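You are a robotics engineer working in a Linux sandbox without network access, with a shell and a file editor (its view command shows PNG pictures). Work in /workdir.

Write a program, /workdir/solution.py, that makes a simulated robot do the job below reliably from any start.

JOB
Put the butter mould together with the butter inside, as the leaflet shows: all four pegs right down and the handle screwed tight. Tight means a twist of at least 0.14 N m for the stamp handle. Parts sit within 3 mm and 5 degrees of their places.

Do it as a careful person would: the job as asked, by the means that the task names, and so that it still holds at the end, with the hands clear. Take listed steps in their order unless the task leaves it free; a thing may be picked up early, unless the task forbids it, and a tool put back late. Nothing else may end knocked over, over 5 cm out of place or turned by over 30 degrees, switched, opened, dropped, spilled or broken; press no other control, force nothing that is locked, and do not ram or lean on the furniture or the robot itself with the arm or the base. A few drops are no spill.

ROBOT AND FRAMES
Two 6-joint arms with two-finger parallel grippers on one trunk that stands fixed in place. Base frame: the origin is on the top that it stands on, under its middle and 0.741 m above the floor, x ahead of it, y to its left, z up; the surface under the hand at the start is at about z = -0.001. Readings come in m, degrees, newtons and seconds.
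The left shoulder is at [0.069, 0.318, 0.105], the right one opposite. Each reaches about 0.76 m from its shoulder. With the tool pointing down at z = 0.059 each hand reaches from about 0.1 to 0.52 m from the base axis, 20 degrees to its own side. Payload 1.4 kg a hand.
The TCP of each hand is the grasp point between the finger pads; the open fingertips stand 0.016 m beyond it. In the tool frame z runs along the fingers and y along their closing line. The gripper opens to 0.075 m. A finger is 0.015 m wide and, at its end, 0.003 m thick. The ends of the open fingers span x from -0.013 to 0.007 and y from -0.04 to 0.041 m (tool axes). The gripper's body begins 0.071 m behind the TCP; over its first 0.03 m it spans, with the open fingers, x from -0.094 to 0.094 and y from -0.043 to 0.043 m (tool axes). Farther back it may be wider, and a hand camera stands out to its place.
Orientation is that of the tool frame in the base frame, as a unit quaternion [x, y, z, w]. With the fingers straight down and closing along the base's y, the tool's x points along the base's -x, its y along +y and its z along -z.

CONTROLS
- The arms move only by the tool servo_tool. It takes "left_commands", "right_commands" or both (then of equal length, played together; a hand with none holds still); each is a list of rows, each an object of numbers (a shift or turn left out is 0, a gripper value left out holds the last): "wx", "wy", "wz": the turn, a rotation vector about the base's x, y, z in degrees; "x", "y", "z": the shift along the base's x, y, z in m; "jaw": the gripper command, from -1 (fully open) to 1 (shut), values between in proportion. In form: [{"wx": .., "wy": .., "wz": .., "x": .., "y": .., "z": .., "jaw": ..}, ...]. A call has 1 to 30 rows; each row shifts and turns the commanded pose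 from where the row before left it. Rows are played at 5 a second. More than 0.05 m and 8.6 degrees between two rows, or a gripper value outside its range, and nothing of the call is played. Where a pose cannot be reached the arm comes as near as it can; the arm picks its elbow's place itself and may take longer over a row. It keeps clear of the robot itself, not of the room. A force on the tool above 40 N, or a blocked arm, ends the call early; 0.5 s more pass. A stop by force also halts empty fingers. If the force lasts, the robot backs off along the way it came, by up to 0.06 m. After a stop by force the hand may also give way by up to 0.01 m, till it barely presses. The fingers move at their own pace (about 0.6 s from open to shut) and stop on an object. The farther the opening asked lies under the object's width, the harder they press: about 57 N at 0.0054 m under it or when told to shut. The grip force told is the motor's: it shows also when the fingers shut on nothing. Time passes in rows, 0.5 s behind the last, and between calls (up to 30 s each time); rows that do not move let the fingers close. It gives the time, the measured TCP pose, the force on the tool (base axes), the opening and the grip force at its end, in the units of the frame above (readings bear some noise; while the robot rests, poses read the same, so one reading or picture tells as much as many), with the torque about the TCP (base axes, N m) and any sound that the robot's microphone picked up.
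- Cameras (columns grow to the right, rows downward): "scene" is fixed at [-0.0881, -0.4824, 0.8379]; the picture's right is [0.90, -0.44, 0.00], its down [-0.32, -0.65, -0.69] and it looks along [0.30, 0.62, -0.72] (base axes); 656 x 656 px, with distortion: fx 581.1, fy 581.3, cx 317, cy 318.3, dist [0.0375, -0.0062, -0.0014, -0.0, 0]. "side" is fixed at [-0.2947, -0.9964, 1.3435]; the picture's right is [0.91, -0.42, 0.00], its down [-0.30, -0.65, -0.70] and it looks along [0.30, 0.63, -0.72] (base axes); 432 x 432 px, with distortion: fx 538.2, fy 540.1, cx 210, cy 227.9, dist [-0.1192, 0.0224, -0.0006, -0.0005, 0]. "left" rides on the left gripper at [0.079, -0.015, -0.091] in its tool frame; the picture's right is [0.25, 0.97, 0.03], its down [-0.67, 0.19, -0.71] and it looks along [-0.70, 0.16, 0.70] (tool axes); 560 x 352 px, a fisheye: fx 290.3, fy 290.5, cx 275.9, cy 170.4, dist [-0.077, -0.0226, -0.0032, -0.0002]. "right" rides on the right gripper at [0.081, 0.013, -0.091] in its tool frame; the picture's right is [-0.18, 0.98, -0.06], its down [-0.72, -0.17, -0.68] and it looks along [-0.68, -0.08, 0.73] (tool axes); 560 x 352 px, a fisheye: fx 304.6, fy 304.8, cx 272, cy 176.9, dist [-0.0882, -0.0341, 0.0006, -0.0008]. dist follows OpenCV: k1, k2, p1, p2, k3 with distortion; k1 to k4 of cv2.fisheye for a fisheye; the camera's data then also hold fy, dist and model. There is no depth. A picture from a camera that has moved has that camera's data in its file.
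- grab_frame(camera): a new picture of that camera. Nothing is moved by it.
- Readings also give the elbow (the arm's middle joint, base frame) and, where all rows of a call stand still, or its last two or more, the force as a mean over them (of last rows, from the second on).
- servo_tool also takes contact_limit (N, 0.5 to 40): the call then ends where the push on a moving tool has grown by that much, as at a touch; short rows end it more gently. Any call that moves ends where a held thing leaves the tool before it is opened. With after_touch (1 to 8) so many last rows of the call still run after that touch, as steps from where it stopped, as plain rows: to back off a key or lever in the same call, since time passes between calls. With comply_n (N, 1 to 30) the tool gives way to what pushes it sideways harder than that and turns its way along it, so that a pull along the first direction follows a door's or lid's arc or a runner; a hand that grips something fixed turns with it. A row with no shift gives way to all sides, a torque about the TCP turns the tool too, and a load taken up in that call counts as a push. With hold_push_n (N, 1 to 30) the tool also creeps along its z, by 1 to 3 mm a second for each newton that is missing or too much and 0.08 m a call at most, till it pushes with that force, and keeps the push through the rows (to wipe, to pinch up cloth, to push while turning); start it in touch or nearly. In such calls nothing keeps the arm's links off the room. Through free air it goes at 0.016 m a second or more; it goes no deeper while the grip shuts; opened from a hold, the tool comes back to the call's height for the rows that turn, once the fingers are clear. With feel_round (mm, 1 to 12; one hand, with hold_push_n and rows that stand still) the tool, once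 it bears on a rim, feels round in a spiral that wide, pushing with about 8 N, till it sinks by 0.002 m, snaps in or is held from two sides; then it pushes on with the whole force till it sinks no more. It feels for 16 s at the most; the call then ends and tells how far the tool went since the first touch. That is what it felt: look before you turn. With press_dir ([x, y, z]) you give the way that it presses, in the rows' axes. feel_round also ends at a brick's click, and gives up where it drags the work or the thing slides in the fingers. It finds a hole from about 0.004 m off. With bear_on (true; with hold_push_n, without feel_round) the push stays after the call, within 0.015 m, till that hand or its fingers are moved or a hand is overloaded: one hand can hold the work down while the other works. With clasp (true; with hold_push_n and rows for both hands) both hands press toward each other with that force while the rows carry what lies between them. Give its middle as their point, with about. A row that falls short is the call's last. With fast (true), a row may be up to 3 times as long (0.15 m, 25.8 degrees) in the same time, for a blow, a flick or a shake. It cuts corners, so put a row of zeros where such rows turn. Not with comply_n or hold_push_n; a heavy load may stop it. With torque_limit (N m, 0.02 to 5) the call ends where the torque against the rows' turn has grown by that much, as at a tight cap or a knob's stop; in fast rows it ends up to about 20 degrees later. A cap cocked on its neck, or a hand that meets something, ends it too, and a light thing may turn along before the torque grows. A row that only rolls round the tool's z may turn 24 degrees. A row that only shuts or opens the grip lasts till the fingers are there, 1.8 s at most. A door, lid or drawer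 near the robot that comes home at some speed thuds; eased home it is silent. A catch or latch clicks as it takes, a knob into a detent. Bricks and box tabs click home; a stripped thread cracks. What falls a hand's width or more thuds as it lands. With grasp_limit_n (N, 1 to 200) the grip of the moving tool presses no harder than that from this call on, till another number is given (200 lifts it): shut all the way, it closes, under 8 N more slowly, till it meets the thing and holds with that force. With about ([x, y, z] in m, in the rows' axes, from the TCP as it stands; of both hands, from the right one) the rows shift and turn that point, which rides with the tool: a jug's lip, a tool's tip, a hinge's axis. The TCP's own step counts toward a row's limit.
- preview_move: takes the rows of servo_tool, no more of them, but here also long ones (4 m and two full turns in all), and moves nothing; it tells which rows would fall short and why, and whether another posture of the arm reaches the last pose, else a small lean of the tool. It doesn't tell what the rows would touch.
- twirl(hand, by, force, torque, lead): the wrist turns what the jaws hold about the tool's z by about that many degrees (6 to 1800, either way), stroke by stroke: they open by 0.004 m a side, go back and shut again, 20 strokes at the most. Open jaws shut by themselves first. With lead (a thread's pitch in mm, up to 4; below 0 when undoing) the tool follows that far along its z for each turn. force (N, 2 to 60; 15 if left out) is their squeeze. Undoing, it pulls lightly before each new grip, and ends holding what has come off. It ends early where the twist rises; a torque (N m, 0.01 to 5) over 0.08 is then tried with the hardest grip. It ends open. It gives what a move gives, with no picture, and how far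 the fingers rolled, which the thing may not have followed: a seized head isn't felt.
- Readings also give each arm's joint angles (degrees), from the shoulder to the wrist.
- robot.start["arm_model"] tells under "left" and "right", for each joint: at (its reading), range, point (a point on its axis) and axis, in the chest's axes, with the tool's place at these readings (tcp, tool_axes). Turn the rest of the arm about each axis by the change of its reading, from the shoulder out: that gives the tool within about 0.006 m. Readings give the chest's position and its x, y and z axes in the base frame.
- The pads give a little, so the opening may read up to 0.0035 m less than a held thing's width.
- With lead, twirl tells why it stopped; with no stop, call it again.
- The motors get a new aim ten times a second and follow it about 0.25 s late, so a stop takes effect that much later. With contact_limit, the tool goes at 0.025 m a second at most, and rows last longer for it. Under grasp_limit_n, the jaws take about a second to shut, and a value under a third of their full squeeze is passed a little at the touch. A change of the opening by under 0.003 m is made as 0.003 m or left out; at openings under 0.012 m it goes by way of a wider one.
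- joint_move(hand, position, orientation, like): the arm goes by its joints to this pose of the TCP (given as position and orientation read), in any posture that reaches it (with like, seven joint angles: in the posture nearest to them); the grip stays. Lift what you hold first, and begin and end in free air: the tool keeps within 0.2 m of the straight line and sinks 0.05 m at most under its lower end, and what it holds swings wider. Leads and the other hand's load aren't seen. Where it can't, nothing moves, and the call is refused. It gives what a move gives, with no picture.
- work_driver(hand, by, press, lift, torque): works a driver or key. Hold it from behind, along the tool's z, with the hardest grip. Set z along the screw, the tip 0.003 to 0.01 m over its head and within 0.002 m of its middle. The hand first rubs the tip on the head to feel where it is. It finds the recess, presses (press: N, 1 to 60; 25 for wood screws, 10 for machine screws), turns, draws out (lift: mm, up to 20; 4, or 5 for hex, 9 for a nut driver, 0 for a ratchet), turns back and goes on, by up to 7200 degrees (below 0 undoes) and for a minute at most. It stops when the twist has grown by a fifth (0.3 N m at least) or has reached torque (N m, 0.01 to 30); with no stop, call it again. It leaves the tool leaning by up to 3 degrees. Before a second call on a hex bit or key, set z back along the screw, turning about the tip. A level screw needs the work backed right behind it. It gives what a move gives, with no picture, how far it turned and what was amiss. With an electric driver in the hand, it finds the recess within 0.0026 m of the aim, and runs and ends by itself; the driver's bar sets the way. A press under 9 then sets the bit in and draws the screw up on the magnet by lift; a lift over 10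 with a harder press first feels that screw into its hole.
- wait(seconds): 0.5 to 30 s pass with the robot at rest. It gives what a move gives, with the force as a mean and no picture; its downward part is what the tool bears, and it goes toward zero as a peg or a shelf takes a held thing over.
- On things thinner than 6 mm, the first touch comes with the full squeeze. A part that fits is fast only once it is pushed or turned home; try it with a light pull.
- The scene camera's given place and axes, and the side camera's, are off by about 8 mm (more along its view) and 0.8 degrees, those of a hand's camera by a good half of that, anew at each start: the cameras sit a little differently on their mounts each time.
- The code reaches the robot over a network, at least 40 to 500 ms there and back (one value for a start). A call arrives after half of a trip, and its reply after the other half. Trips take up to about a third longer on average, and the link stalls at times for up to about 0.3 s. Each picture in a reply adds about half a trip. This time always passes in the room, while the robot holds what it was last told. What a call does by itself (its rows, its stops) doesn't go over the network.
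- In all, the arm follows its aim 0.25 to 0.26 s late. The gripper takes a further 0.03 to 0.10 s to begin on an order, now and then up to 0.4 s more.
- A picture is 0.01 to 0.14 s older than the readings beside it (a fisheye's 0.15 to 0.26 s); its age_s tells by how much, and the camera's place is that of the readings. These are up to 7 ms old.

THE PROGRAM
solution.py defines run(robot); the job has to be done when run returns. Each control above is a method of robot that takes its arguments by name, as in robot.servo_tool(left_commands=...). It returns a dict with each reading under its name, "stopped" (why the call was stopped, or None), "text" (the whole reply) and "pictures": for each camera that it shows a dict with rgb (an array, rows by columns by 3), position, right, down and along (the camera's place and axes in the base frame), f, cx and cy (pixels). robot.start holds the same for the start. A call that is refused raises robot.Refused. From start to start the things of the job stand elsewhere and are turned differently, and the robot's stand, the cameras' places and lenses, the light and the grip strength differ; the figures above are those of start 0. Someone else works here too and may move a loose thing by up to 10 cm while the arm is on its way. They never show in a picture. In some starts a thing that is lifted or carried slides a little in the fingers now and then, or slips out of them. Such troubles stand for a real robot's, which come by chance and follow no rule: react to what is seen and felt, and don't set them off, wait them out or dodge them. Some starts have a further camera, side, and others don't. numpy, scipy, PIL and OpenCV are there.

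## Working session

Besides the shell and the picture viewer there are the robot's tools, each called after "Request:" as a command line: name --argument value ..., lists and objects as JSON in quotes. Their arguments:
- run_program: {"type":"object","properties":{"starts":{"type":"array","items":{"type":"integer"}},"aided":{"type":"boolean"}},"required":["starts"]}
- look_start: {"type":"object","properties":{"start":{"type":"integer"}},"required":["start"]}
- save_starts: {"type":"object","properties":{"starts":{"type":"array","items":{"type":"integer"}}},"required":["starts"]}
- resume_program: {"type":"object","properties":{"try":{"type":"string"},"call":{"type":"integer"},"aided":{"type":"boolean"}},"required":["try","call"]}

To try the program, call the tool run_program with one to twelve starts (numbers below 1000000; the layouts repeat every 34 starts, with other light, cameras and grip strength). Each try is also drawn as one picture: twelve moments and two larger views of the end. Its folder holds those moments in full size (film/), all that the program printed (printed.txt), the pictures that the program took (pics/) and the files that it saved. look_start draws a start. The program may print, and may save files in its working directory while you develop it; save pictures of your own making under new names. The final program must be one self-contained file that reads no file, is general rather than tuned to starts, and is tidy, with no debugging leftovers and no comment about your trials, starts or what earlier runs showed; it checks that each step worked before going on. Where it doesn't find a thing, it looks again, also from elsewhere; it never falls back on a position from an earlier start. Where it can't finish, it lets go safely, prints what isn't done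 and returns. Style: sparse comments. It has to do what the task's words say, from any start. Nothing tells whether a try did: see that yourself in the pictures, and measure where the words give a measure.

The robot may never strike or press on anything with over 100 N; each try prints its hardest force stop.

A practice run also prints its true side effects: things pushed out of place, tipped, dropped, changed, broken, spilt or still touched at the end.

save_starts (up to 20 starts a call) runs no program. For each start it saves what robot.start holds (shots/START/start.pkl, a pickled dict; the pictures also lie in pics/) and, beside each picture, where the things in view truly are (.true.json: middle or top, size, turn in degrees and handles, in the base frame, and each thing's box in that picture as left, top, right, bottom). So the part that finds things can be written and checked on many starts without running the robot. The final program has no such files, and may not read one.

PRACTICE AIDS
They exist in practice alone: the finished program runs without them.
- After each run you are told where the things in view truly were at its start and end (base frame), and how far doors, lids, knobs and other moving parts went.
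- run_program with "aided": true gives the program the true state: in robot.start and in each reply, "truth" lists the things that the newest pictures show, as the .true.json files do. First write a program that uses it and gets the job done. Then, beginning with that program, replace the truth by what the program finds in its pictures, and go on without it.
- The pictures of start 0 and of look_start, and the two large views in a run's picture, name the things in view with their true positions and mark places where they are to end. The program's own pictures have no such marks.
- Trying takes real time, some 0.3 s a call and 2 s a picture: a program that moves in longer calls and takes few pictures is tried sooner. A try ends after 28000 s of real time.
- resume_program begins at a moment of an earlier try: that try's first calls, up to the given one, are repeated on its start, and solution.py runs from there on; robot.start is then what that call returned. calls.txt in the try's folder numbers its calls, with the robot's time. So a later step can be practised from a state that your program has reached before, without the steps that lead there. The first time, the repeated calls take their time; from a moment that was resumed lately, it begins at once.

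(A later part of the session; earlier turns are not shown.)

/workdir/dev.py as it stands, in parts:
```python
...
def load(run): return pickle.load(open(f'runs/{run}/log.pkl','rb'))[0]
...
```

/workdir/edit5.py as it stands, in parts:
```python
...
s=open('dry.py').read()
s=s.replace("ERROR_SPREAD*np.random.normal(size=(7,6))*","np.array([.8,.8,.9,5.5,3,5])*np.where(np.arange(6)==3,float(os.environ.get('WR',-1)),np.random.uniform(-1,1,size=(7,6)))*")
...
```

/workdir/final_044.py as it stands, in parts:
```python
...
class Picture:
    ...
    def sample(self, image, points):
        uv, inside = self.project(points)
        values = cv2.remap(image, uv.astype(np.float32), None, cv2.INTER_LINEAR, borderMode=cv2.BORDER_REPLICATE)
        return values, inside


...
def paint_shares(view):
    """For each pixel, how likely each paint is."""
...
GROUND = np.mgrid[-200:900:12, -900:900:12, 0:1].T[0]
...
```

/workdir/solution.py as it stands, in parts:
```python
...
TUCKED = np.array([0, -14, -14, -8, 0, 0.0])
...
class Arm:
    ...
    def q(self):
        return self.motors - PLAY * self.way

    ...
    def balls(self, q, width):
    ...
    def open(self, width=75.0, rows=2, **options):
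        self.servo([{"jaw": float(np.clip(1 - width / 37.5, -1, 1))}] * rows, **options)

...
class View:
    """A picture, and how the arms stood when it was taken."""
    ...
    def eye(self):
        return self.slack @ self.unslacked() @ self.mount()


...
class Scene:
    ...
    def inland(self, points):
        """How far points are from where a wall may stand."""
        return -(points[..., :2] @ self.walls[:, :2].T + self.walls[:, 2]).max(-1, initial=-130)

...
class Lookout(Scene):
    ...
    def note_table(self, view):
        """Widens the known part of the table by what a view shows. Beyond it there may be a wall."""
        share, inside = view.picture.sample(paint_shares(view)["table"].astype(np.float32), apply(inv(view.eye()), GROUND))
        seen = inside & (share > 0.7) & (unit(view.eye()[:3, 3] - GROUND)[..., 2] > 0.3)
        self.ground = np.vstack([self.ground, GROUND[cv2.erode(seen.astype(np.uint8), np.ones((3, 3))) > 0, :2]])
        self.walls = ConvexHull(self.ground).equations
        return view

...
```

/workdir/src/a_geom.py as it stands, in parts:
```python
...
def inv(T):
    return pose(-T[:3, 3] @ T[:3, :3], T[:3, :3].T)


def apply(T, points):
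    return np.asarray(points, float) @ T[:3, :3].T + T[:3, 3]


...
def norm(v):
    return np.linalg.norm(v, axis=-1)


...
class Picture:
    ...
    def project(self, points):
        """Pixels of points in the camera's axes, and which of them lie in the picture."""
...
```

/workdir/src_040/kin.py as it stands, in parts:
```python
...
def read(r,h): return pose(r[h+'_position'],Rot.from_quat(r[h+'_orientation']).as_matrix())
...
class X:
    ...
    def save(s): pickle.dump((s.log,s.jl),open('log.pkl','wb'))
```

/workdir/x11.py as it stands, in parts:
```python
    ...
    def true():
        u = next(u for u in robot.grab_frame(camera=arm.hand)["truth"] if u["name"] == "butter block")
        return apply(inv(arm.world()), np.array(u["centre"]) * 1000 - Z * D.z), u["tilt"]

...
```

```bash
cd /workdir && cat dev.py | head -90; grep -n "^class Picture" -A32 src/c_fit.py; sed -n 150,224p src/e_arm.py
```

```text
import pickle,sys,os,glob,json
exec(open('/workdir/src/a_geom.py').read())
from mont import mont
np.set_printoptions(precision=2,suppress=True,linewidth=170)
def rays(pic,uv):
    K=np.array([[pic.scale[0],0,pic.middle[0]],[0,pic.scale[1],pic.middle[1]],[0,0,1]])
    uv=np.asarray(uv,float).reshape(-1,1,2)
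    p=(cv2.fisheye.undistortPoints(uv,K,pic.dist) if pic.fisheye else cv2.undistortPoints(uv,K,pic.dist))[:,0]
    return unit(np.c_[p,np.ones(len(p))])
def rectify(pic,T,xr,yr,res):
    "T: plane pose in camera"
    xs=np.arange(xr[0],xr[1],res);ys=np.arange(yr[1],yr[0],-res)
    G=np.stack([*np.meshgrid(xs,ys),np.zeros((len(ys),len(xs)))],-1)
    uv,ok=pic.project(apply(T,G))
    return cv2.remap(pic.rgb,uv.astype(np.float32),None,cv2.INTER_CUBIC)
def ticks(im,xr,yr,res,step=5):
    im=im.copy()
    for x in range(int(np.ceil(xr[0]/step))*step,int(xr[1]),step):
        for y in range(int(np.ceil(yr[0]/step))*step,int(yr[1]),step):
            u,v=int(round((x-xr[0])/res)),int(round((yr[1]-y)/res))
            cv2.circle(im,(u,v),1,(0,255,255) if x%(2*step)==0 and y%(2*step)==0 else (0,90,255),-1)
            if x%(2*step)==0: cv2.putText(im,str(x),(u-8,10),0,.35,(255,255,255))
            if y%(2*step)==0: cv2.putText(im,str(y),(0,v+4),0,.35,(255,255,255))
    return im
def readT(r,h): return pose(np.array(r[h+'_position'])*1000,Rotation.from_quat(r[h+'_orientation']).as_matrix())
exec(open('/workdir/src/c_fit.py').read())
def draw(pic,nodes,scale=2,step=3):
    im=cv2.resize(pic.rgb,None,fx=scale,fy=scale,interpolation=cv2.INTER_CUBIC)
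    for n in nodes:
        if n.shape:
            P,_,o=trace(pic,n,nodes,step)
            for (u,v),k in zip(pic.project(P)[0],o):
                cv2.circle(im,(int(((u+.5)*scale-.5)*16),int(((v+.5)*scale-.5)*16)),10,(0,0,255) if not n.traced else (255,0,255) if k else (0,255,255),-1,cv2.LINE_AA,4)
    return im
def load(run): return pickle.load(open(f'runs/{run}/log.pkl','rb'))[0]
def tpose(e,name,i=0):
    t=[t for t in e['truth'] if t['name']==name][i]
    return flat(t['centre'][0]*1000,t['centre'][1]*1000,t['foot_top_z'][0]*1000,t['yaw'])
import scipy.sparse as sp, scipy.sparse.linalg as spl
_S=Shape.__init__
def _init(self,solids,marks=()):
    _S(self,solids,marks);self.allp=np.vstack([self.points,*marks])
Shape.__init__=_init
def pfit(scenes,build,par,sig,reaches=(5,3,3,3),verbose=True):
    """scenes: (picture,nodes); node.name selects the shape from build(par). Shared Node objects share poses. 'bias' px: shift of edges toward the dark side"""
    par0=dict(par);keys=[k for k in par if sig.get(k,3)>0]
    free=[]
    for _,ns in scenes:
        free+=[n for n in ns if n.spread is not None and not any(n is m for m in free)]
    col={id(n):len(keys)+1+6*i for i,n in enumerate(free)};N=len(keys)+1+6*len(free)
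    for reach in reaches:
        S=build(par);dS={}
        for k in keys:
            S2=build({**par,k:par[k]+.01})
            for nm in S: dS.setdefault(nm,[]).append((S2[nm].allp-S[nm].allp)/.01)
        dS={k:np.array(v) for k,v in dS.items()}
        idx={nm:norm(S[nm].ends[:,:,None]-S[nm].allp).argmin(-1) for nm in S}
        Js=[];PL=[];W=[]
        for pic,ns in scenes:
            for n in ns:
                if getattr(n,'name',None) in S: n.shape=S[n.name]
            for n in ns:
                if not(n.shape and n.traced): continue
                P,Nn,o=trace(pic,n,ns)
                if len(P)<2: continue
                pl,w=find_edges(pic,P,Nn,reach);pull=Nn*(pic.f/norm(P))[:,None]
                J=np.zeros((len(P),N),np.float32)
                v=pic.sample(pic.smooth,unit(P)[:,None]+np.array([-2,2.])[:,None]*Nn[:,None]/pic.f)[0].mean(-1)
                J[:,len(keys)]=(v[:,0]-v[:,1])/(v[:,0]+v[:,1]+10)
                for a in n.chain():
                    if a.spread is not None:
                        T=a.seen();c=col[id(a)];J[:,c:c+3]=pull@T[:3,:3];J[:,c+3:c+6]=np.cross(P-T[:3,3],pull)@T[:3,:3]*RAD
                if getattr(n,'name',None) in S and keys:
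                    T=n.seen();Pl=apply(inv(T),P);a,b=n.shape.ends[e,0],n.shape.ends[e,1];t=(norm(Pl-a)/norm(b-a))[:,None]
                    ii=idx[n.name][e];D=dS[n.name][:,ii[:,0]]*(1-t)+dS[n.name][:,ii[:,1]]*t
                    J[:,:len(keys)]=np.einsum('kni,ni->nk',D,pull@T[:3,:3])
                Js.append(sp.csr_matrix(J));PL.append(pl);W.append(w*np.where(o,1,.6)[:,None])
        J=sp.vstack(Js).astype(float);PL=np.vstack(PL);W=np.vstack(W)
        st=np.r_[[sig.get(k,3) for k in keys],sig.get('bias',1),np.concatenate([n.spread for n in free])]**-2.
        home=np.r_[[par0[k]-par[k] for k in keys],0,np.concatenate([offset(n.T,n.prior) for n in free])]
        d=np.zeros(N)
        for width in np.geomspace(reach/2,max(reach/6,.6),6):
            miss=PL-(J@d)[:,None];sh=W*np.exp(-.5*(miss/width)**2);sh/=sh.sum(1,keepdims=True)+.15
            tr=sh.sum(1)/(1+width**2);aim=(sh*PL).sum(1)/(sh.sum(1)+1e-9)
            H=(J.T@J.multiply(tr[:,None])).toarray()+np.diag(st);d=np.linalg.solve(H,J.T@(tr*aim)+st*home)
        for i,k in enumerate(keys): par[k]+=d[i]
        for n in free: n.T=n.T@twist(d[col[id(n)]:col[id(n)]+6])
        if verbose: print('reach',reach,'n',len(aim),'share %.2f rms %.2f bias %.2f'%(sh.sum(1).mean(),np.sqrt((tr*(aim-J@d)**2).sum()/tr.sum()),d[len(keys)]))
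    err=np.sqrt(np.diag(np.linalg.inv(H)))
    if verbose: print(', '.join(f'{k}={par[k]:.2f}({err[i]:.2f})' for i,k in enumerate(keys)))
        links = skeleton(self.hand, q + self.errors[0])
        centres = [local[:, :3] @ tool[:, :3, :3].swapaxes(1, 2) + tool[:, None, :3, 3]]
        centres += [(links[:, i, :3] @ np.r_[at, 1])[:, None] for i, at, _ in LINK_BALLS]
        return np.concatenate(centres, 1), np.r_[local[:, 3], [r for *_, r in LINK_BALLS]]

    def own_room(self, q, centres, radii):
        """How far the arm's balls are from the stand and from its own links. The controller also shuns the feet."""
        hand = slice(0, -len(LINK_BALLS))
        links = norm(centres[:, hand, None] - centres[:, None, -5:]) - radii[hand, None] - radii[-5:]
        stand = STAND.distance(centres[:, :-2]) - radii[:-2]
        feet = norm(self.reading(q)[:, None, :3, 3] - list(FOOT.values())) - 102
        return np.min([links.min((1, 2)), stand.min(1), feet.min(1)], 0) - self.shy

    def cargo(self):
        return apply(self.held.T, self.held.shape.outposts) if self.held else None

    def calibrate(self, sightings, board, spread):
        """Fits the errors to tool poses seen from the board. Returns the board's pose and their misfits."""
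        reads, ways, seen, weights = [np.array(a) for a in zip(*sightings)]

        def unpack(x):
            return ERROR_MEAN + ERROR_SPREAD * x[3:].reshape(-1, 6), board @ flat(*x[:2] * spread, 0, x[2] * spread / 5)

        def misfit(x):
            errors, placed = unpack(x)
            q = inverse(self.hand, pose(-reading_shift(self.hand, errors)) @ reads) - PLAY * ways
            D = np.linalg.inv(placed @ seen) @ true_pose(self.hand, errors, q)
            return np.r_[np.einsum("nij,nj->ni", weights, np.c_[D[:, :3, 3], rotvec(D[:, :3, :3])]).ravel(), x]

        result = least_squares(misfit, np.zeros(3 + ERROR_MEAN.size), method="lm", ftol=1e-3)
        self.errors, board = unpack(result.x)
        self.slack = pose()
        self.note(self.reply)
        return board, norm(result.fun[:6 * len(reads)].reshape(-1, 6))

    def servo(self, rows, **options):
        before = self.motors
        self.note(self.robot.servo_tool(**{f"{self.hand}_commands": rows}, **options))
        self.way = (self.way + (self.motors - before) / 0.17).clip(-1, 1)
        done = not self.reply["stopped"] and "short" not in self.reply["text"]
        if "robot's body" in self.reply["text"]:
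            self.shy += np.clip(self.own_room(self.q[None], *self.balls(self.q[None], self.width))[0] + 4, 0, 20)
        self.aloof += 6 * ("meet the other arm" in self.reply["text"])
        if not done:
            self.command, self.doubt = self.read, np.full(6, 0.1 if self.reply["stopped"] else 4.0)
            if not self.reply["stopped"]:
                self.reset()
        if self.held and (self.width < self.grip_width / 2 or self.squeeze < 1):
            print(f"The {self.held.kind} has slipped from the fingers.")
            raise Lost(self.let_go())
        return done

    def reset(self):
        """A row that fell short leaves the command unknown. A move by the joints sets it anew."""
        with contextlib.suppress(self.robot.Refused):
            place = {name: self.reply[f"{self.hand}_{name}"] for name in ("position", "orientation")}
            self.note(self.robot.joint_move(hand=self.hand, **place))
            self.doubt = np.full(6, 0.3)

    def play(self, joints, **options):
        """Commands these joint angles, a row each. Tells whether all were played."""
        rows, poses = [], [self.command]
        for T in self.reading(self.bounded(joints)):
            step = np.r_[T[:3, 3] - poses[-1][:3, 3], rotvec(T[:3, :3] @ poses[-1][:3, :3].T)]
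            count = int(max(norm(step[:3]) / 48, norm(step[3:]) / 8.4)) + 1
            step /= count
            for rest in range(count - 1, -1, -1):
                rows.append(dict(zip(("x", "y", "z", "wx", "wy", "wz"), np.r_[step[:3] / 1000, step[3:]].tolist())))
                poses.append(pose(T[:3, 3] - rest * step[:3], rot(-rest * step[3:]) @ T[:3, :3]))
        for row in range(0, len(rows), 30):
            self.command = poses[min(row + 30, len(rows))]
            if not self.servo(rows[row:row + 30], **options):
                return False
        return True
```

```bash
cd /workdir && cat src/c_fit.py | sed -n 1,5p; grep -n "class Picture" -A22 src/a_geom.py; cat > w1.py <<'E'
import sys,json,glob,pickle
from PIL import Image
exec(open('solution.py').read())
from mont import mont
np.set_printoptions(precision=2,suppress=True,linewidth=170)
class Fake:
    def __init__(s,start): s.start=start
def pic(f):
    d=json.load(open(f));d['rgb']=np.array(Image.open(f[:-5]+'.png').convert('RGB'));return d
sc=Lookout(Fake(pickle.load(open('shots/1053/start.pkl','rb'))))
a=sc.arms[1]
def room(a,q): C,R=a.balls(q[None],75);return int((sc.inland(C[0,:-2])-R[:-2]).min())
ims=[];lab=[]
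print('start q',a.q)
for f in sorted(glob.glob('runs/044_start1053/pics/*.json')):
    v=View(pic(f),sc.arms);n=len(sc.ground);sc.note_table(v)
    new=sc.ground[n:]
    print(f[-14:],len(new),new[new[:,1].argsort()[:3]].tolist() if len(new) else '',[room(a,TUCKED+a.outward*np.array([w,0,0,0,30,-90])) for w in (-65,-25,-15,0,15,55)])
    im=v.picture.rgb.copy()
    if len(new):
        for u,w in v.picture.project(apply(inv(v.eye()),np.c_[new,np.zeros(len(new))]))[0]: cv2.circle(im,(int(u),int(w)),1,(255,0,0),-1)
    ims.append(cv2.resize(im,(480,330)));lab.append(f[-14:-5])
rows=[np.hstack(ims[i:i+4]) for i in range(0,12,4)]
Image.fromarray(np.vstack(rows)).resize((1600,825)).save('pics/w1.png')
E
python3 w1.py
```

```text
# ---------------------------------------------------------------- fitting shapes to pictures

class Node:
180:class Picture:
181-    def __init__(self, data):
182-        self.rgb = np.asarray(data["rgb"], np.uint8)
183-        axes = Rotation.from_matrix(np.c_[data["right"], data["down"], data["along"]]).as_matrix()
184-        self.pose = pose(np.asarray(data["position"]) * 1000, axes)
185-        self.f = data["f"]
186-        self.scale = np.array([data["f"], data.get("fy", data["f"])])
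187-        self.middle = np.array([data["cx"], data["cy"]])
188-        self.dist = np.asarray(data.get("dist", np.zeros(5)), float)
189-        self.fisheye = data.get("model") == "fisheye"
190-        self.smooth = cv2.GaussianBlur(self.rgb.astype(np.float32), (0, 0), 0.6)
191-
192-    def project(self, points):
193-        """Pixels of points in the camera's axes, and which of them lie in the picture."""
194-        x, y, z = np.moveaxis(points, -1, 0)
195-        r = np.hypot(x, y) + 1e-9
196-        theta = np.arctan2(r, z)
197-        k = self.dist
198-        if self.fisheye:
199-            s = theta * np.polyval([*k[::-1], 1], np.minimum(theta, 1.15) ** 2) / r
200-            u, v = x * s, y * s
201-        else:
202-            x, y = x / np.maximum(z, 1e-6), y / np.maximum(z, 1e-6)
start q [  0.59  25.08 -15.98  -8.65   0.69  -0.81]
/000_left.json 973 [[832.0, -168.0], [832.0, -156.0], [844.0, -156.0]] [28, 17, -16, -60, -106, -200]
000_right.json 203 [[652.0, -348.0], [328.0, -336.0], [592.0, -336.0]] [28, 17, -16, -60, -106, -200]
000_scene.json 3420 [[-200.0, -516.0], [-176.0, -504.0], [-164.0, -492.0]] [74, 39, 6, -34, -86, -163]
/000_side.json 2503 [[748.0, -168.0], [760.0, -168.0], [772.0, -168.0]] [74, 39, 6, -34, -86, -163]
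/002_left.json 1334 [[892.0, -240.0], [880.0, -228.0], [892.0, -228.0]] [74, 39, 6, -34, -86, -163]
005_right.json 800 [[604.0, -900.0], [580.0, -396.0], [496.0, -384.0]] [78, 78, 78, 78, 78, 44]
/009_left.json 1675 [[640.0, -900.0], [748.0, -900.0], [760.0, -900.0]] [78, 78, 78, 78, 78, 71]
/013_left.json 1540 [[196.0, -180.0], [208.0, -180.0], [184.0, -168.0]] [78, 78, 78, 78, 78, 71]
/017_left.json 1414 [[220.0, -24.0], [232.0, -24.0], [208.0, -12.0]] [78, 78, 78, 78, 78, 71]
/021_left.json 564 [[388.0, 156.0], [352.0, 168.0], [364.0, 168.0]] [78, 78, 78, 78, 78, 71]
029_right.json 2459 [[328.0, -360.0], [340.0, -360.0], [352.0, -360.0]] [78, 78, 78, 78, 78, 71]
033_right.json 1283 [[508.0, -396.0], [520.0, -396.0], [628.0, -396.0]] [78, 78, 78, 78, 78, 71]
```

View /workdir/pics/w1.png

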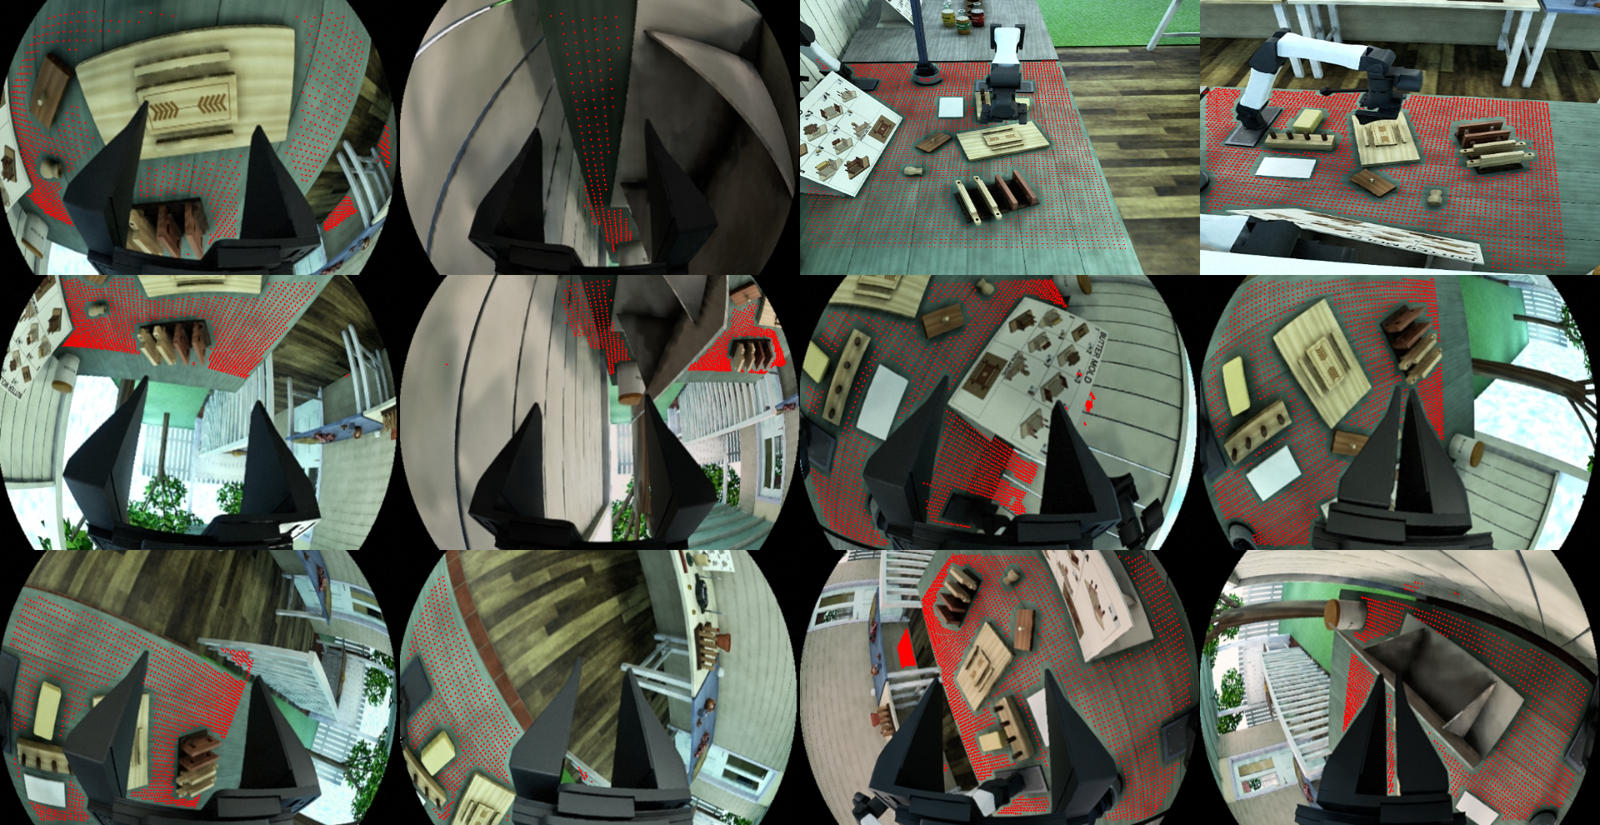

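```bash
cd /workdir && nproc && ls -d runs/*/pics | wc -l && for r in 030 035 037 039 040 041 042 043 044; do echo $r $(ls -d runs/${r}_* | wc -l) $(ls runs/${r}_*/pics/000_scene.png 2>/dev/null | wc -l); done; ls runs/043_start373 runs/042_start1035; ls runs/043_start373/pics | head -40 | tr '\n' ' '; ls runs/042_start1035/pics | head -34 | tr '\n' ' '; ls shots | wc -l; cat shots/1053/pics/000_scene.true.json | python3 -c "
import json,sys
j=json.load(sys.stdin)
j=j if isinstance(j,list) else j.get('things',j)
print([t for t in j if t['name']=='leaflet'])"; grep -n '"leaflet"' -A4 src/b_shapes.py
```

```text
2
269
030 12 12
035 1 0
037 12 12
039 12 12
040 12 12
041 12 12
042 12 12
043 8 8
044 12 12
runs/042_start1035:
calls.txt
film
film.png
pics
printed.txt
solution.py

runs/043_start373:
calls.txt
dev.txt
film
film.png
log.pkl
pics
printed.txt
solution.py
000_left.json 000_left.png 000_right.json 000_right.png 000_scene.json 000_scene.png 000_side.json 000_side.png 002_left.json 002_left.png 005_right.json 005_right.png 009_left.json 009_left.png 012_left.json 012_left.png 016_left.json 016_left.png 020_left.json 020_left.png 029_right.json 029_right.png 032_right.json 032_right.png 038_scene.json 038_scene.png 039_side.json 039_side.png 042_left.json 042_left.png 045_left.json 045_left.png 048_left.json 048_left.png 054_left.json 054_left.png 060_left.json 060_left.png 064_left.json 064_left.png 000_left.json 000_left.png 000_right.json 000_right.png 000_scene.json 000_scene.png 000_side.json 000_side.png 002_left.json 002_left.png 005_right.json 005_right.png 009_left.json 009_left.png 012_left.json 012_left.png 016_left.json 016_left.png 020_left.json 020_left.png 028_right.json 028_right.png 031_right.json 031_right.png 035_right.json 035_right.png 040_scene.json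 040_scene.png 041_side.json 041_side.png 044_left.json 044_left.png 047_left.json 047_left.png 57
[{'name': 'leaflet', 'centre': [0.5, -0.167, 0.123], 'size': [0.42, 0.193, 0.265], 'yaw': 173.0, 'tilt': 0, 'foot_top_z': [-0.009, 0.256], 'box': [-6, 168, 169, 472]}]
55:    "leaflet": Shape([Solid(np.vstack([page(0, 151.5, 210, 151.5) + Y * y for y in (0, 3)]), "paper")]),
56-    "jar": Shape([lathe([(55.5, 0), (55.5, 121)], "paper"), lathe([(57, 121), (57, 137)], "brown")]),
57-}
58-PRINTS = [page(*picture) for picture in ((-152, 220, 32, 16), (-52, 222, 28, 22), (48, 218, 32, 20), (-150, 122, 34, 22),
59-                                         (-52, 132, 28, 22), (45, 112, 32, 14), (-100, 50, 38, 26), (101, 48, 58, 34))]
```

```bash
cd /workdir && cat > w2.py <<'E'
import sys,json,glob,pickle,os
from PIL import Image
exec(open('final_044.py').read())
def pic(f):
    d=json.load(open(f));d['rgb']=np.array(Image.open(f[:-5]+'.png').convert('RGB'));return d
def one(d):
    out=[]
    fs=sorted(f for f in glob.glob(d+'/0[0-4]?_*.json') if 'true' not in f)
    for f in fs:
        if not os.path.exists(f[:-5]+'.png'): continue
        n=os.path.basename(f)
        v=View(pic(f),[])
        P=apply(inv(v.eye()),GROUND)
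        share,inside=v.picture.sample(paint_shares(v)['table'].astype(np.float32),P)
        r,g,b=np.log(v.picture.smooth+12).transpose(2,0,1)
        tint=v.picture.sample(np.dstack([r-g,g-b,g]),P)[0]
        out.append((n[:-5],v.eye()[:3,3],share.astype(np.float16),inside,tint.astype(np.float16)))
        if n[:3]!='000' and 'scene' in n: break
    return d[5:-5],out
if __name__=='__main__':
    import multiprocessing as mp
    ds={}
    for d in sorted(glob.glob('runs/*/pics')):
        if os.path.exists(d+'/000_scene.png') and os.path.exists(d+'/005_right.png') and 'start' in d and d[5:-5].split('start')[1].isdigit(): ds[d.split('start')[1]]=d
    print(len(ds))
    pickle.dump(dict(mp.Pool(2).map(one,list(ds.values()))),open('sweeps.pkl','wb'))
    L={}
    for f in glob.glob('shots/*/pics/*.true.json'):
        j=json.load(open(f));j=j if isinstance(j,list) else j.get('things',j)
        for t in j:
            if t['name']=='leaflet': L[int(f.split('/')[1])]=(t['centre'][:2],t['yaw'])
    for f in glob.glob('runs/0[34]*/log.pkl'):
        s=f.split('/')[1].split('start')[1]
        if s.isdigit() and int(s) not in L:
            try: log=pickle.load(open(f,'rb'))[0]
            except Exception as e: continue
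            for e in log:
                for t in (e.get('truth') or []) if isinstance(e,dict) else []:
                    if t['name']=='leaflet': L[int(s)]=(t['centre'][:2],t['yaw'])
    pickle.dump(L,open('leaf.pkl','wb'))
    for l in range(34): print(l,[(s,*L[s]) for s in sorted(L) if s%34==l][:4])
E
time python3 w2.py
```

```text
142
0 [(0, [0.652, 0.075], -93.0), (34, [0.652, 0.075], -93.0), (68, [0.652, 0.075], -93.0)]
1 [(1, [0.67, -0.093], -140.0), (35, [0.67, -0.093], -140.0), (69, [0.67, -0.093], -140.0)]
2 [(2, [0.705, 0.269], -96.0), (36, [0.705, 0.269], -96.0)]
3 [(3, [0.651, 0.049], -93.0), (37, [0.651, 0.049], -93.0)]
4 []
5 [(5, [0.652, -0.296], -96.0), (39, [0.652, -0.296], -96.0), (73, [0.652, -0.296], -96.0), (107, [0.652, -0.296], -96.0)]
6 []
7 []
8 [(8, [0.707, -0.03], -84.0)]
9 []
10 [(10, [0.584, 0.166], -53.0)]
11 []
12 [(12, [0.582, -0.124], -130.0), (46, [0.582, -0.124], -130.0)]
13 [(13, [0.654, -0.011], -137.0)]
14 []
15 [(15, [0.627, -0.108], -128.0)]
16 [(16, [0.651, 0.107], -81.0)]
17 [(17, [0.554, -0.174], -134.0)]
18 [(18, [0.658, 0.26], -85.0)]
19 [(19, [0.694, 0.229], -91.0)]
20 [(20, [0.695, 0.034], -89.0)]
21 [(21, [0.706, 0.087], -100.0)]
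22 [(22, [0.696, 0.06], -102.0)]
23 [(23, [0.702, 0.155], -99.0)]
24 [(24, [0.69, -0.017], -96.0)]
25 [(25, [0.68, -0.112], -142.0)]
26 [(26, [0.685, 0.111], -87.0), (400, [0.685, 0.111], -87.0)]
27 []
28 []
29 [(29, [0.64, -0.015], -138.0), (63, [0.64, -0.015], -138.0)]
30 []
31 []
32 [(32, [0.713, 0.072], -102.0)]
33 [(33, [0.499, -0.166], 172.0), (67, [0.499, -0.166], 172.0), (101, [0.499, -0.166], 172.0), (135, [0.499, -0.166], 172.0)]
real	1m48.038s
user	3m15.432s
sys	0m4.742s
```

```bash
cd /workdir && cat > w3.py <<'E'
import pickle,numpy as np,cv2
np.set_printoptions(precision=2,suppress=True,linewidth=170)
G=np.mgrid[-200:900:12, -900:900:12, 0:1].T[0]
S=pickle.load(open('sweeps.pkl','rb'));L={s%34:v for s,v in pickle.load(open('leaf.pkl','rb')).items()}
def steep(eye): d=eye-G;return d[...,2]/np.linalg.norm(d,axis=-1)
def old(n,eye,share,inside,tint): return cv2.erode((inside&(share>.7)&(steep(eye)>.3)).astype(np.uint8),np.ones((3,3)))>0
def depth(l):
    c,yaw=L[l];a=np.radians(yaw+90);return (G[...,:2]-np.array(c)*1000)@[np.cos(a),np.sin(a)]
if __name__=='__main__':
    for l in sorted(L):
        D=depth(l);o=[]
        for r,vs in S.items():
            s=int(r.split('start')[1])
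            if s%34==l: o.append((s,int(D[np.any([old(*v) for v in vs],0)].max())))
        print(l,int(D.max()),o)
E
python3 w3.py
```

```text
0 290 [(0, 288), (306, 255), (340, 251), (1020, 288), (1054, 264)]
1 760 [(1, 268), (307, 276), (341, 278), (1021, 259), (1055, 258)]
2 308 [(2, 198), (308, 167), (342, 199), (1022, 162)]
3 290 [(3, 285), (309, 274), (343, 274), (1023, 274)]
5 301 [(5, 237), (311, 266), (345, 239), (1025, 236)]
8 279 [(8, 279), (314, 279), (348, 279), (1028, 279)]
10 680 [(10, 139), (316, 147), (350, 521), (1030, 278)]
12 736 [(12, 207), (318, 193), (352, 288), (1032, 192)]
13 812 [(13, 267), (319, 284), (353, 283), (1033, 268)]
15 696 [(15, 182), (321, 147), (355, 173), (1035, 194)]
16 360 [(16, 315), (322, 287), (356, 284), (1036, 313)]
17 747 [(17, 238), (323, 238), (357, 238), (1037, 337)]
18 287 [(18, 255), (324, 228), (358, 180), (1038, 216)]
19 217 [(19, 217), (223, 190), (325, 185), (359, 179), (1039, 166)]
20 211 [(20, 210), (326, 210), (360, 210), (1040, 210)]
21 354 [(21, 267), (327, 250), (361, 289), (1041, 273)]
22 391 [(22, 363), (328, 361), (362, 335), (1042, 363)]
23 352 [(23, 283), (329, 298), (363, 298), (1043, 302)]
24 293 [(24, 210), (330, 265), (364, 209), (1044, 223)]
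25 751 [(25, 188), (331, 373), (365, 206), (1045, 215)]
26 247 [(26, 244), (332, 243), (366, 243), (1046, 244)]
29 826 [(29, 224), (335, 209), (369, 201), (1049, 223)]
32 377 [(32, 200), (338, 257), (372, 306), (1052, 212)]
33 824 [(33, 301), (339, 289), (373, 318), (1053, 712)]
```

```bash
cd /workdir && cat > w4.py <<'E'
from w3 import *
lim={}
for l in L:
    D=depth(l);lim[l]=min(D[np.any([old(*v) for v in vs],0)].max() for r,vs in S.items() if int(r.split('start')[1])%34==l)
meds=[]
for r,vs in S.items():
    l=int(r.split('start')[1])%34
    if l not in L: continue
    D=depth(l)
    for v in vs:
        m=old(*v);t=v[4].astype(float);bad=m&(D>lim[l]+45);good=m&(D<lim[l]-30)
        if good.sum()>100: meds.append(np.median(t[good],0))
        if bad.any(): print(r,v[0],bad.sum(),int(D[bad].max()-lim[l]),'bad',np.median(t[bad],0),'min %.2f'%t[bad][:,0].min(),'good',good.sum(),np.median(t[good],0) if good.any() else '',np.percentile(t[good][:,0],90).round(2) if good.any() else '')
print(np.percentile(meds,[0,2,10,50,90,98,100],axis=0))
E
python3 w4.py
```

```text
024_start19 000_scene 23 50 bad [-0.09  0.06  4.54] min -0.11 good 3737 [-0.2   0.03  4.7 ] -0.14
024_start19 012_left 3 49 bad [-0.24 -0.01  4.37] min -0.25 good 1158 [-0.24  0.13  4.54] -0.21
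024_start19 035_right 22 50 bad [-0.09  0.19  5.18] min -0.15 good 3323 [-0.14  0.14  4.61] -0.11
024_start19 039_right 5 47 bad [-0.07  0.11  4.34] min -0.08 good 2599 [-0.12  0.11  4.66] -0.08
024_start19 044_scene 15 50 bad [-0.1   0.07  4.52] min -0.12 good 4487 [-0.2   0.03  4.68] -0.15
027_start18 005_right 23 75 bad [-0.11  0.19  5.2 ] min -0.15 good 2334 [-0.18  0.17  4.43] -0.13
033_start324 002_left 1 47 bad [-0.35  0.17  4.1 ] min -0.35 good 1431 [-0.35  0.19  4.34] -0.32
036_start330 000_scene 10 56 bad [-0.14  0.21  4.48] min -0.15 good 3756 [-0.12  0.16  4.95] -0.09
036_start330 045_scene 10 56 bad [-0.13  0.21  4.57] min -0.14 good 3952 [-0.12  0.16  4.94] -0.09
036_start331 000_side 8 184 bad [-0.14  0.13  4.57] min -0.15 good 3907 [-0.25  0.15  4.67] -0.22
037_start338 039_right 4 56 bad [-0.27  0.19  3.94] min -0.28 good 596 [-0.26  0.11  4.25] -0.23
039_start350 000_left 71 203 bad [-0.17  0.17  4.9 ] min -0.20 good 878 [-0.27  0.24  4.9 ] -0.24
039_start350 002_left 276 381 bad [-0.17  0.18  4.53] min -0.39 good 1345 [-0.28  0.23  4.63] -0.25
039_start350 012_left 112 179 bad [-0.21  0.18  4.3 ] min -0.34 good 928 [-0.29  0.25  4.55] -0.23
039_start350 016_left 148 192 bad [-0.17  0.17  4.6 ] min -0.28 good 904 [-0.3   0.24  4.5 ] -0.23
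040_start352 035_right 14 96 bad [-0.15  0.14  4.92] min -0.16 good 771 [-0.25  0.18  5.03] -0.22
041_start1030 012_left 11 139 bad [-0.24  0.07  4.2 ] min -0.27 good 753 [-0.33  0.15  4.55] -0.26
043_start1035 000_side 1 46 bad [-0.39  0.3   4.28] min -0.39 good 3064 [-0.24  0.21  5.2 ] -0.19
042_start1037 000_side 5 98 bad [-0.12  0.11  4.63] min -0.13 good 4005 [-0.2   0.14  4.65] -0.17
043_start372 037_right 144 106 bad [-0.13  0.1   4.54] min -0.35 good 2769 [-0.16  0.06  4.86] -0.12
043_start372 041_right 5 82 bad [-0.1   0.04  4.34] min -0.13 good 2192 [-0.14  0.03  4.78] -0.12
044_start1053 000_scene 11 154 bad [-0.23  0.02  4.79] min -0.24 good 3405 [-0.32  0.1   4.95] -0.27
044_start1053 005_right 1 422 bad [-0.04  0.11  4.86] min -0.04 good 796 [-0.15  0.12  4.79] -0.1
044_start1053 009_left 227 417 bad [-0.11  0.13  4.89] min -0.17 good 1361 [-0.29  0.13  4.39] -0.26
[[-1.14 -0.    3.91]
 [-0.4   0.05  4.21]
 [-0.33  0.09  4.37]
 [-0.25  0.18  4.7 ]
 [-0.16  0.29  5.01]
 [-0.12  0.39  5.15]
 [-0.08  0.45  5.34]]
```

```bash
cd /workdir && cat > w5.py <<'E'
from w3 import *
def mk(delta,area):
    def f(n,eye,share,inside,tint):
        seen=inside&(share>.7)&(steep(eye)>.3)
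        t=tint[...,0].astype(np.float32)
        if not seen.any(): return seen
        m=cv2.erode(seen.astype(np.uint8),np.ones((3,3)))>0
        if not m.any(): return m
        m&=cv2.blur(t,(3,3))<np.median(t[m])+delta
        _,lab,st,_=cv2.connectedComponentsWithStats(m.astype(np.uint8))
        return m&(st[lab,4]>area)
    return f
lim={}
for l in L:
    D=depth(l);lim[l]=min(D[np.any([old(*v) for v in vs],0)].max() for r,vs in S.items() if int(r.split('start')[1])%34==l)
for delta,area in ((9,0),(9,30),(.05,0),(.05,20),(.04,20),(.04,40),(.03,20),(.03,40),(.02,20)):
    f=mk(delta,area);o=[];bad=[];loss=[];early=[]
    for r,vs in S.items():
        l=int(r.split('start')[1])%34
        if l not in L: continue
        ms=[f(*v) for v in vs];m=np.any(ms,0);e=depth(l)[m].max()-lim[l];o.append(e)
        if e>45: bad.append((r.split('start')[1],int(e)))
        a=np.radians(L[l][1]+90+np.array([-40,-20,0,20,40]));U=np.array([np.cos(a),np.sin(a)])
        os_=[old(*v) for v in vs]
        loss.append(((G[np.any(os_,0)][:,:2]@U).max(0)-(G[m][:,:2]@U).max(0)).max())
        k=sum(v[0]<'006' for v in vs);a=np.radians(np.arange(-90,91,30));U=np.array([np.cos(a),np.sin(a)])
        early.append(((G[np.any(os_[:k],0)][:,:2]@U).max(0)-(G[np.any(ms[:k],0)][:,:2]@U).max(0)).max())
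    print(delta,area,np.percentile(o,[0,10,50,90,100]).round(),bad,'loss',np.percentile(loss,[50,90,97]).round(),'early',np.percentile(early,[50,90,97]).round())
E
python3 w5.py
```

```text
9 0 [  0.   0.  12.  52. 423.] [('19', 50), ('18', 75), ('324', 47), ('330', 56), ('331', 184), ('338', 56), ('350', 381), ('352', 96), ('1030', 139), ('1035', 46), ('1037', 98), ('372', 106), ('1053', 422)] loss [0. 0. 0.] early [0. 0. 0.]
9 30 [ -4.   0.   9.  41. 382.] [('19', 50), ('18', 75), ('324', 47), ('330', 56), ('338', 56), ('350', 381), ('352', 96), ('1035', 46), ('372', 106), ('1053', 280)] loss [  0. 107. 248.] early [  0. 248. 398.]
0.05 0 [ -8.   0.   8.  36. 317.] [('19', 50), ('324', 47), ('330', 56), ('338', 56), ('350', 316), ('1035', 46), ('372', 94)] loss [  0.  39. 137.] early [  0.  27. 159.]
0.05 20 [-8.  0.  4. 32. 95.] [('19', 50), ('324', 47), ('330', 56), ('338', 56), ('1035', 46), ('372', 94)] loss [  0. 124. 255.] early [  0. 299. 421.]
0.04 20 [-8.  0.  4. 32. 95.] [('19', 50), ('324', 47), ('330', 56), ('338', 56), ('1035', 46), ('372', 94)] loss [  0. 131. 255.] early [  4. 299. 421.]
0.04 40 [-8.  0.  4. 31. 95.] [('19', 50), ('324', 47), ('330', 56), ('338', 56), ('372', 94)] loss [  0. 131. 255.] early [ 10. 300. 421.]
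0.03 20 [-11.   0.   4.  32.  83.] [('324', 47), ('330', 56), ('338', 56), ('1035', 46), ('372', 83)] loss [  0. 131. 255.] early [ 10. 300. 421.]
0.03 40 [-18.   0.   4.  31.  83.] [('324', 47), ('330', 56), ('338', 56), ('372', 83)] loss [  4. 131. 255.] early [ 12. 302. 421.]
0.02 20 [-12.   0.   4.  32.  83.] [('324', 47), ('330', 56), ('338', 56), ('1035', 46), ('372', 83)] loss [  8. 131. 256.] early [ 15. 300. 421.]
```

```bash
cd /workdir && cp -r src src_044 && cat ed.py && grep -n "def sample" -A10 src/a_geom.py && grep -n "^def heading" -A3 src/*.py && grep -n "^def rot\b\|^def rot(" -A3 src/a_geom.py && sed -n 246,275p src/e_arm.py && head -c 2500 dry.py
```

```text
import glob
def sub(f,a,b):
    f=glob.glob(f'/workdir/src/{f}_*.py')[0];s=open(f).read();assert s.count(a)==1,(f,a,s.count(a));open(f,'w').write(s.replace(a,b))
def between(f,a,b,new):
    f=glob.glob(f'/workdir/src/{f}_*.py')[0];s=open(f).read();assert s.count(a)==1,(f,a,s.count(a));i=s.index(a);j=s.index(b,i) if b else len(s);open(f,'w').write(s[:i]+new+s[j:])
214:    def sample(self, image, points):
215-        uv, inside = self.project(points)
216-        values = cv2.remap(image, uv.astype(np.float32), None, cv2.INTER_LINEAR, borderMode=cv2.BORDER_REPLICATE)
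217-        return values, inside
src/a_geom.py:78:def heading(v):
src/a_geom.py-79-    return np.arctan2(v[1], v[0]) / RAD
src/a_geom.py-80-
src/a_geom.py-81-
23:def rot(v):
24-    return cv2.Rodrigues(np.asarray(v, float) * RAD)[0]
25-
26-
        if free and self.q[2] > -40:
            most = 0.4 + 2 * np.sqrt(self.doubt)
            surplus = (self.angles(self.command) - self.motors - np.sign(run) * LAG - carry).clip(-most, most)
            gain = self.doubt / (self.doubt + 0.06) * (abs(run) > 1.1 + most)
            self.command = self.reading(self.angles(self.command) - gain * surplus)
            self.doubt = self.doubt * (1 - gain) + 0.001
            self.surplus = surplus * (gain > 0)  #DEV
        return True

    def line(self, goal, pace=6.0, free=True):
        start = self.world()
        d = offset(start, goal)
        shares = np.linspace(0, 1, int(max(norm(d[:3]), 3 * norm(d[3:])) / pace * 1.1) + 2)[1:]
        return self.follow(self.reach(np.array([start @ twist(d * s) for s in shares])), 1.5 * pace, free)

    def push(self, goal, pace, patience):
        """Works toward a pose in touch with things. Joints that fall behind are led farther."""
        start, urge = self.world(), np.zeros(6)
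        d, way = offset(start, goal), unit((goal - start)[:3, 3])
        for share in np.linspace(0, 1, int(norm(d[:3]) / pace) + 2)[1:]:
            aim = start @ twist(d * share)
            q = self.solve(aim)
            for _ in range(patience):
                if not self.follow([q], 3, False, urge):
                    return False
                urge = (urge + 0.8 * (q - self.q) * (abs(q - self.q) > 0.3)).clip(-MOST_LEAD, MOST_LEAD)
                log("  push", self.miss(aim, PAD), urge, self.reply[self.hand + "_force"])  #DEV
                if (aim - self.world())[:3, 3] @ way < 2.2:
                    break
            else:
"""dry.py starts: runs the job's logic with a kinematic stand-in robot and no vision"""
exec(open("/workdir/dev.py").read())
import time,traceback
V='-v' in sys.argv;LOG=[]
def log(*a):
    if V and a[0] not in('look',): print(*a)
    if a[0]=='PLAN' and (float(a[3].split()[3])>5 or not isinstance(a[4],str)): LOG.append('%s:%s%s(%s)%s'%(a[1][0],a[2][0].upper(),a[3].split()[1],a[3].split()[3],'' if isinstance(a[4],str) else '>T'))
    if a[0]=='STROKE' and (a[2]<28 or a[3]): LOG.append('S%s%d/%d'%(a[1][0],a[2],a[3]))
    if a[0] in('LOST','TROUBLE','NUDGE'): LOG.append(a[0]+' '+str(a[1]))
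def checkpoint(*a): pass
def resumed(*a): return False
def fit(*a,**k): pass
Match.support=lambda s,*t:.9

class Bot:
    Refused=ValueError
    def __init__(s,start):
        s.start=start;s.r={k:v for k,v in start.items()};s.r.update(stopped=None,text='');s.n=s.p=s.strokes=0
        s.c={h:readT(start,h) for h in HANDS};s.err={h:ERROR_MEAN+np.array([.8,.8,.9,5.5,3,5])*np.where(np.arange(6)==3,float(os.environ.get('WR',-1)),np.random.uniform(-1,1,size=(7,6)))*(np.arange(7)==0)[:,None] for h in HANDS};s.sh={h:reading_shift(h,s.err[h]) for h in HANDS};s.q={h:inverse(h,pose(-s.sh[h])@s.c[h]) for h in HANDS}
    def grab_frame(s,camera): s.p+=1;return s.start
    def servo_tool(s,**k):
        s.n+=1;s.r=dict(s.r,stopped=None,text='')
        for h in HANDS:
            for r in k.get(h+'_commands',[]):
                d=np.array([r.get(a,0) for a in('x','y','z','wx','wy','wz')]);assert norm(d[:3])<.05 and norm(d[3:])<8.6
                s.c[h]=pose(s.c[h][:3,3]+d[:3]*1000,rot(d[3:])@s.c[h][:3,:3]);u=inverse(h,s.c[h])
                if u[3]>-2 or u[2]<-74: LOG.append('LIMIT %.0f %.0f'%(u[2]//10*10,u[3]))
                c=inverse(h,pose(-s.sh[h])@s.c[h]);A=s.job.arms[HANDS.index(h)];c=c-A.strain(Z*A.load)
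                s.q[h]=np.clip(s.q[h],c-LAG,c+LAG);T=pose(s.sh[h])@forward(h,s.q[h])
                s.r[h+'_position']=T[:3,3]/1000;s.r[h+'_orientation']=Rotation.from_matrix(T[:3,:3]).as_quat()
                if 'jaw' in r:
                    w=37.5*(1-r['jaw']);s.r[h+'_torque']=[0,0,.5 if k.get('grasp_limit_n')==40 else .05]
                    if w==0:
                        a=s.job.arms[HANDS.index(h)];P=apply(a.world(),PAD+np.arange(-38,38,.5)[:,None]*Y+3*Z)
                        w=max((t.shape.distance(apply(inv(t.world()),P))<.3).sum()*.5 for t in s.job.things)
                        H=[t for t in s.job.things if t.kind=='handle'][0];H.T=pose(-Z*2*(k.get('gras
```

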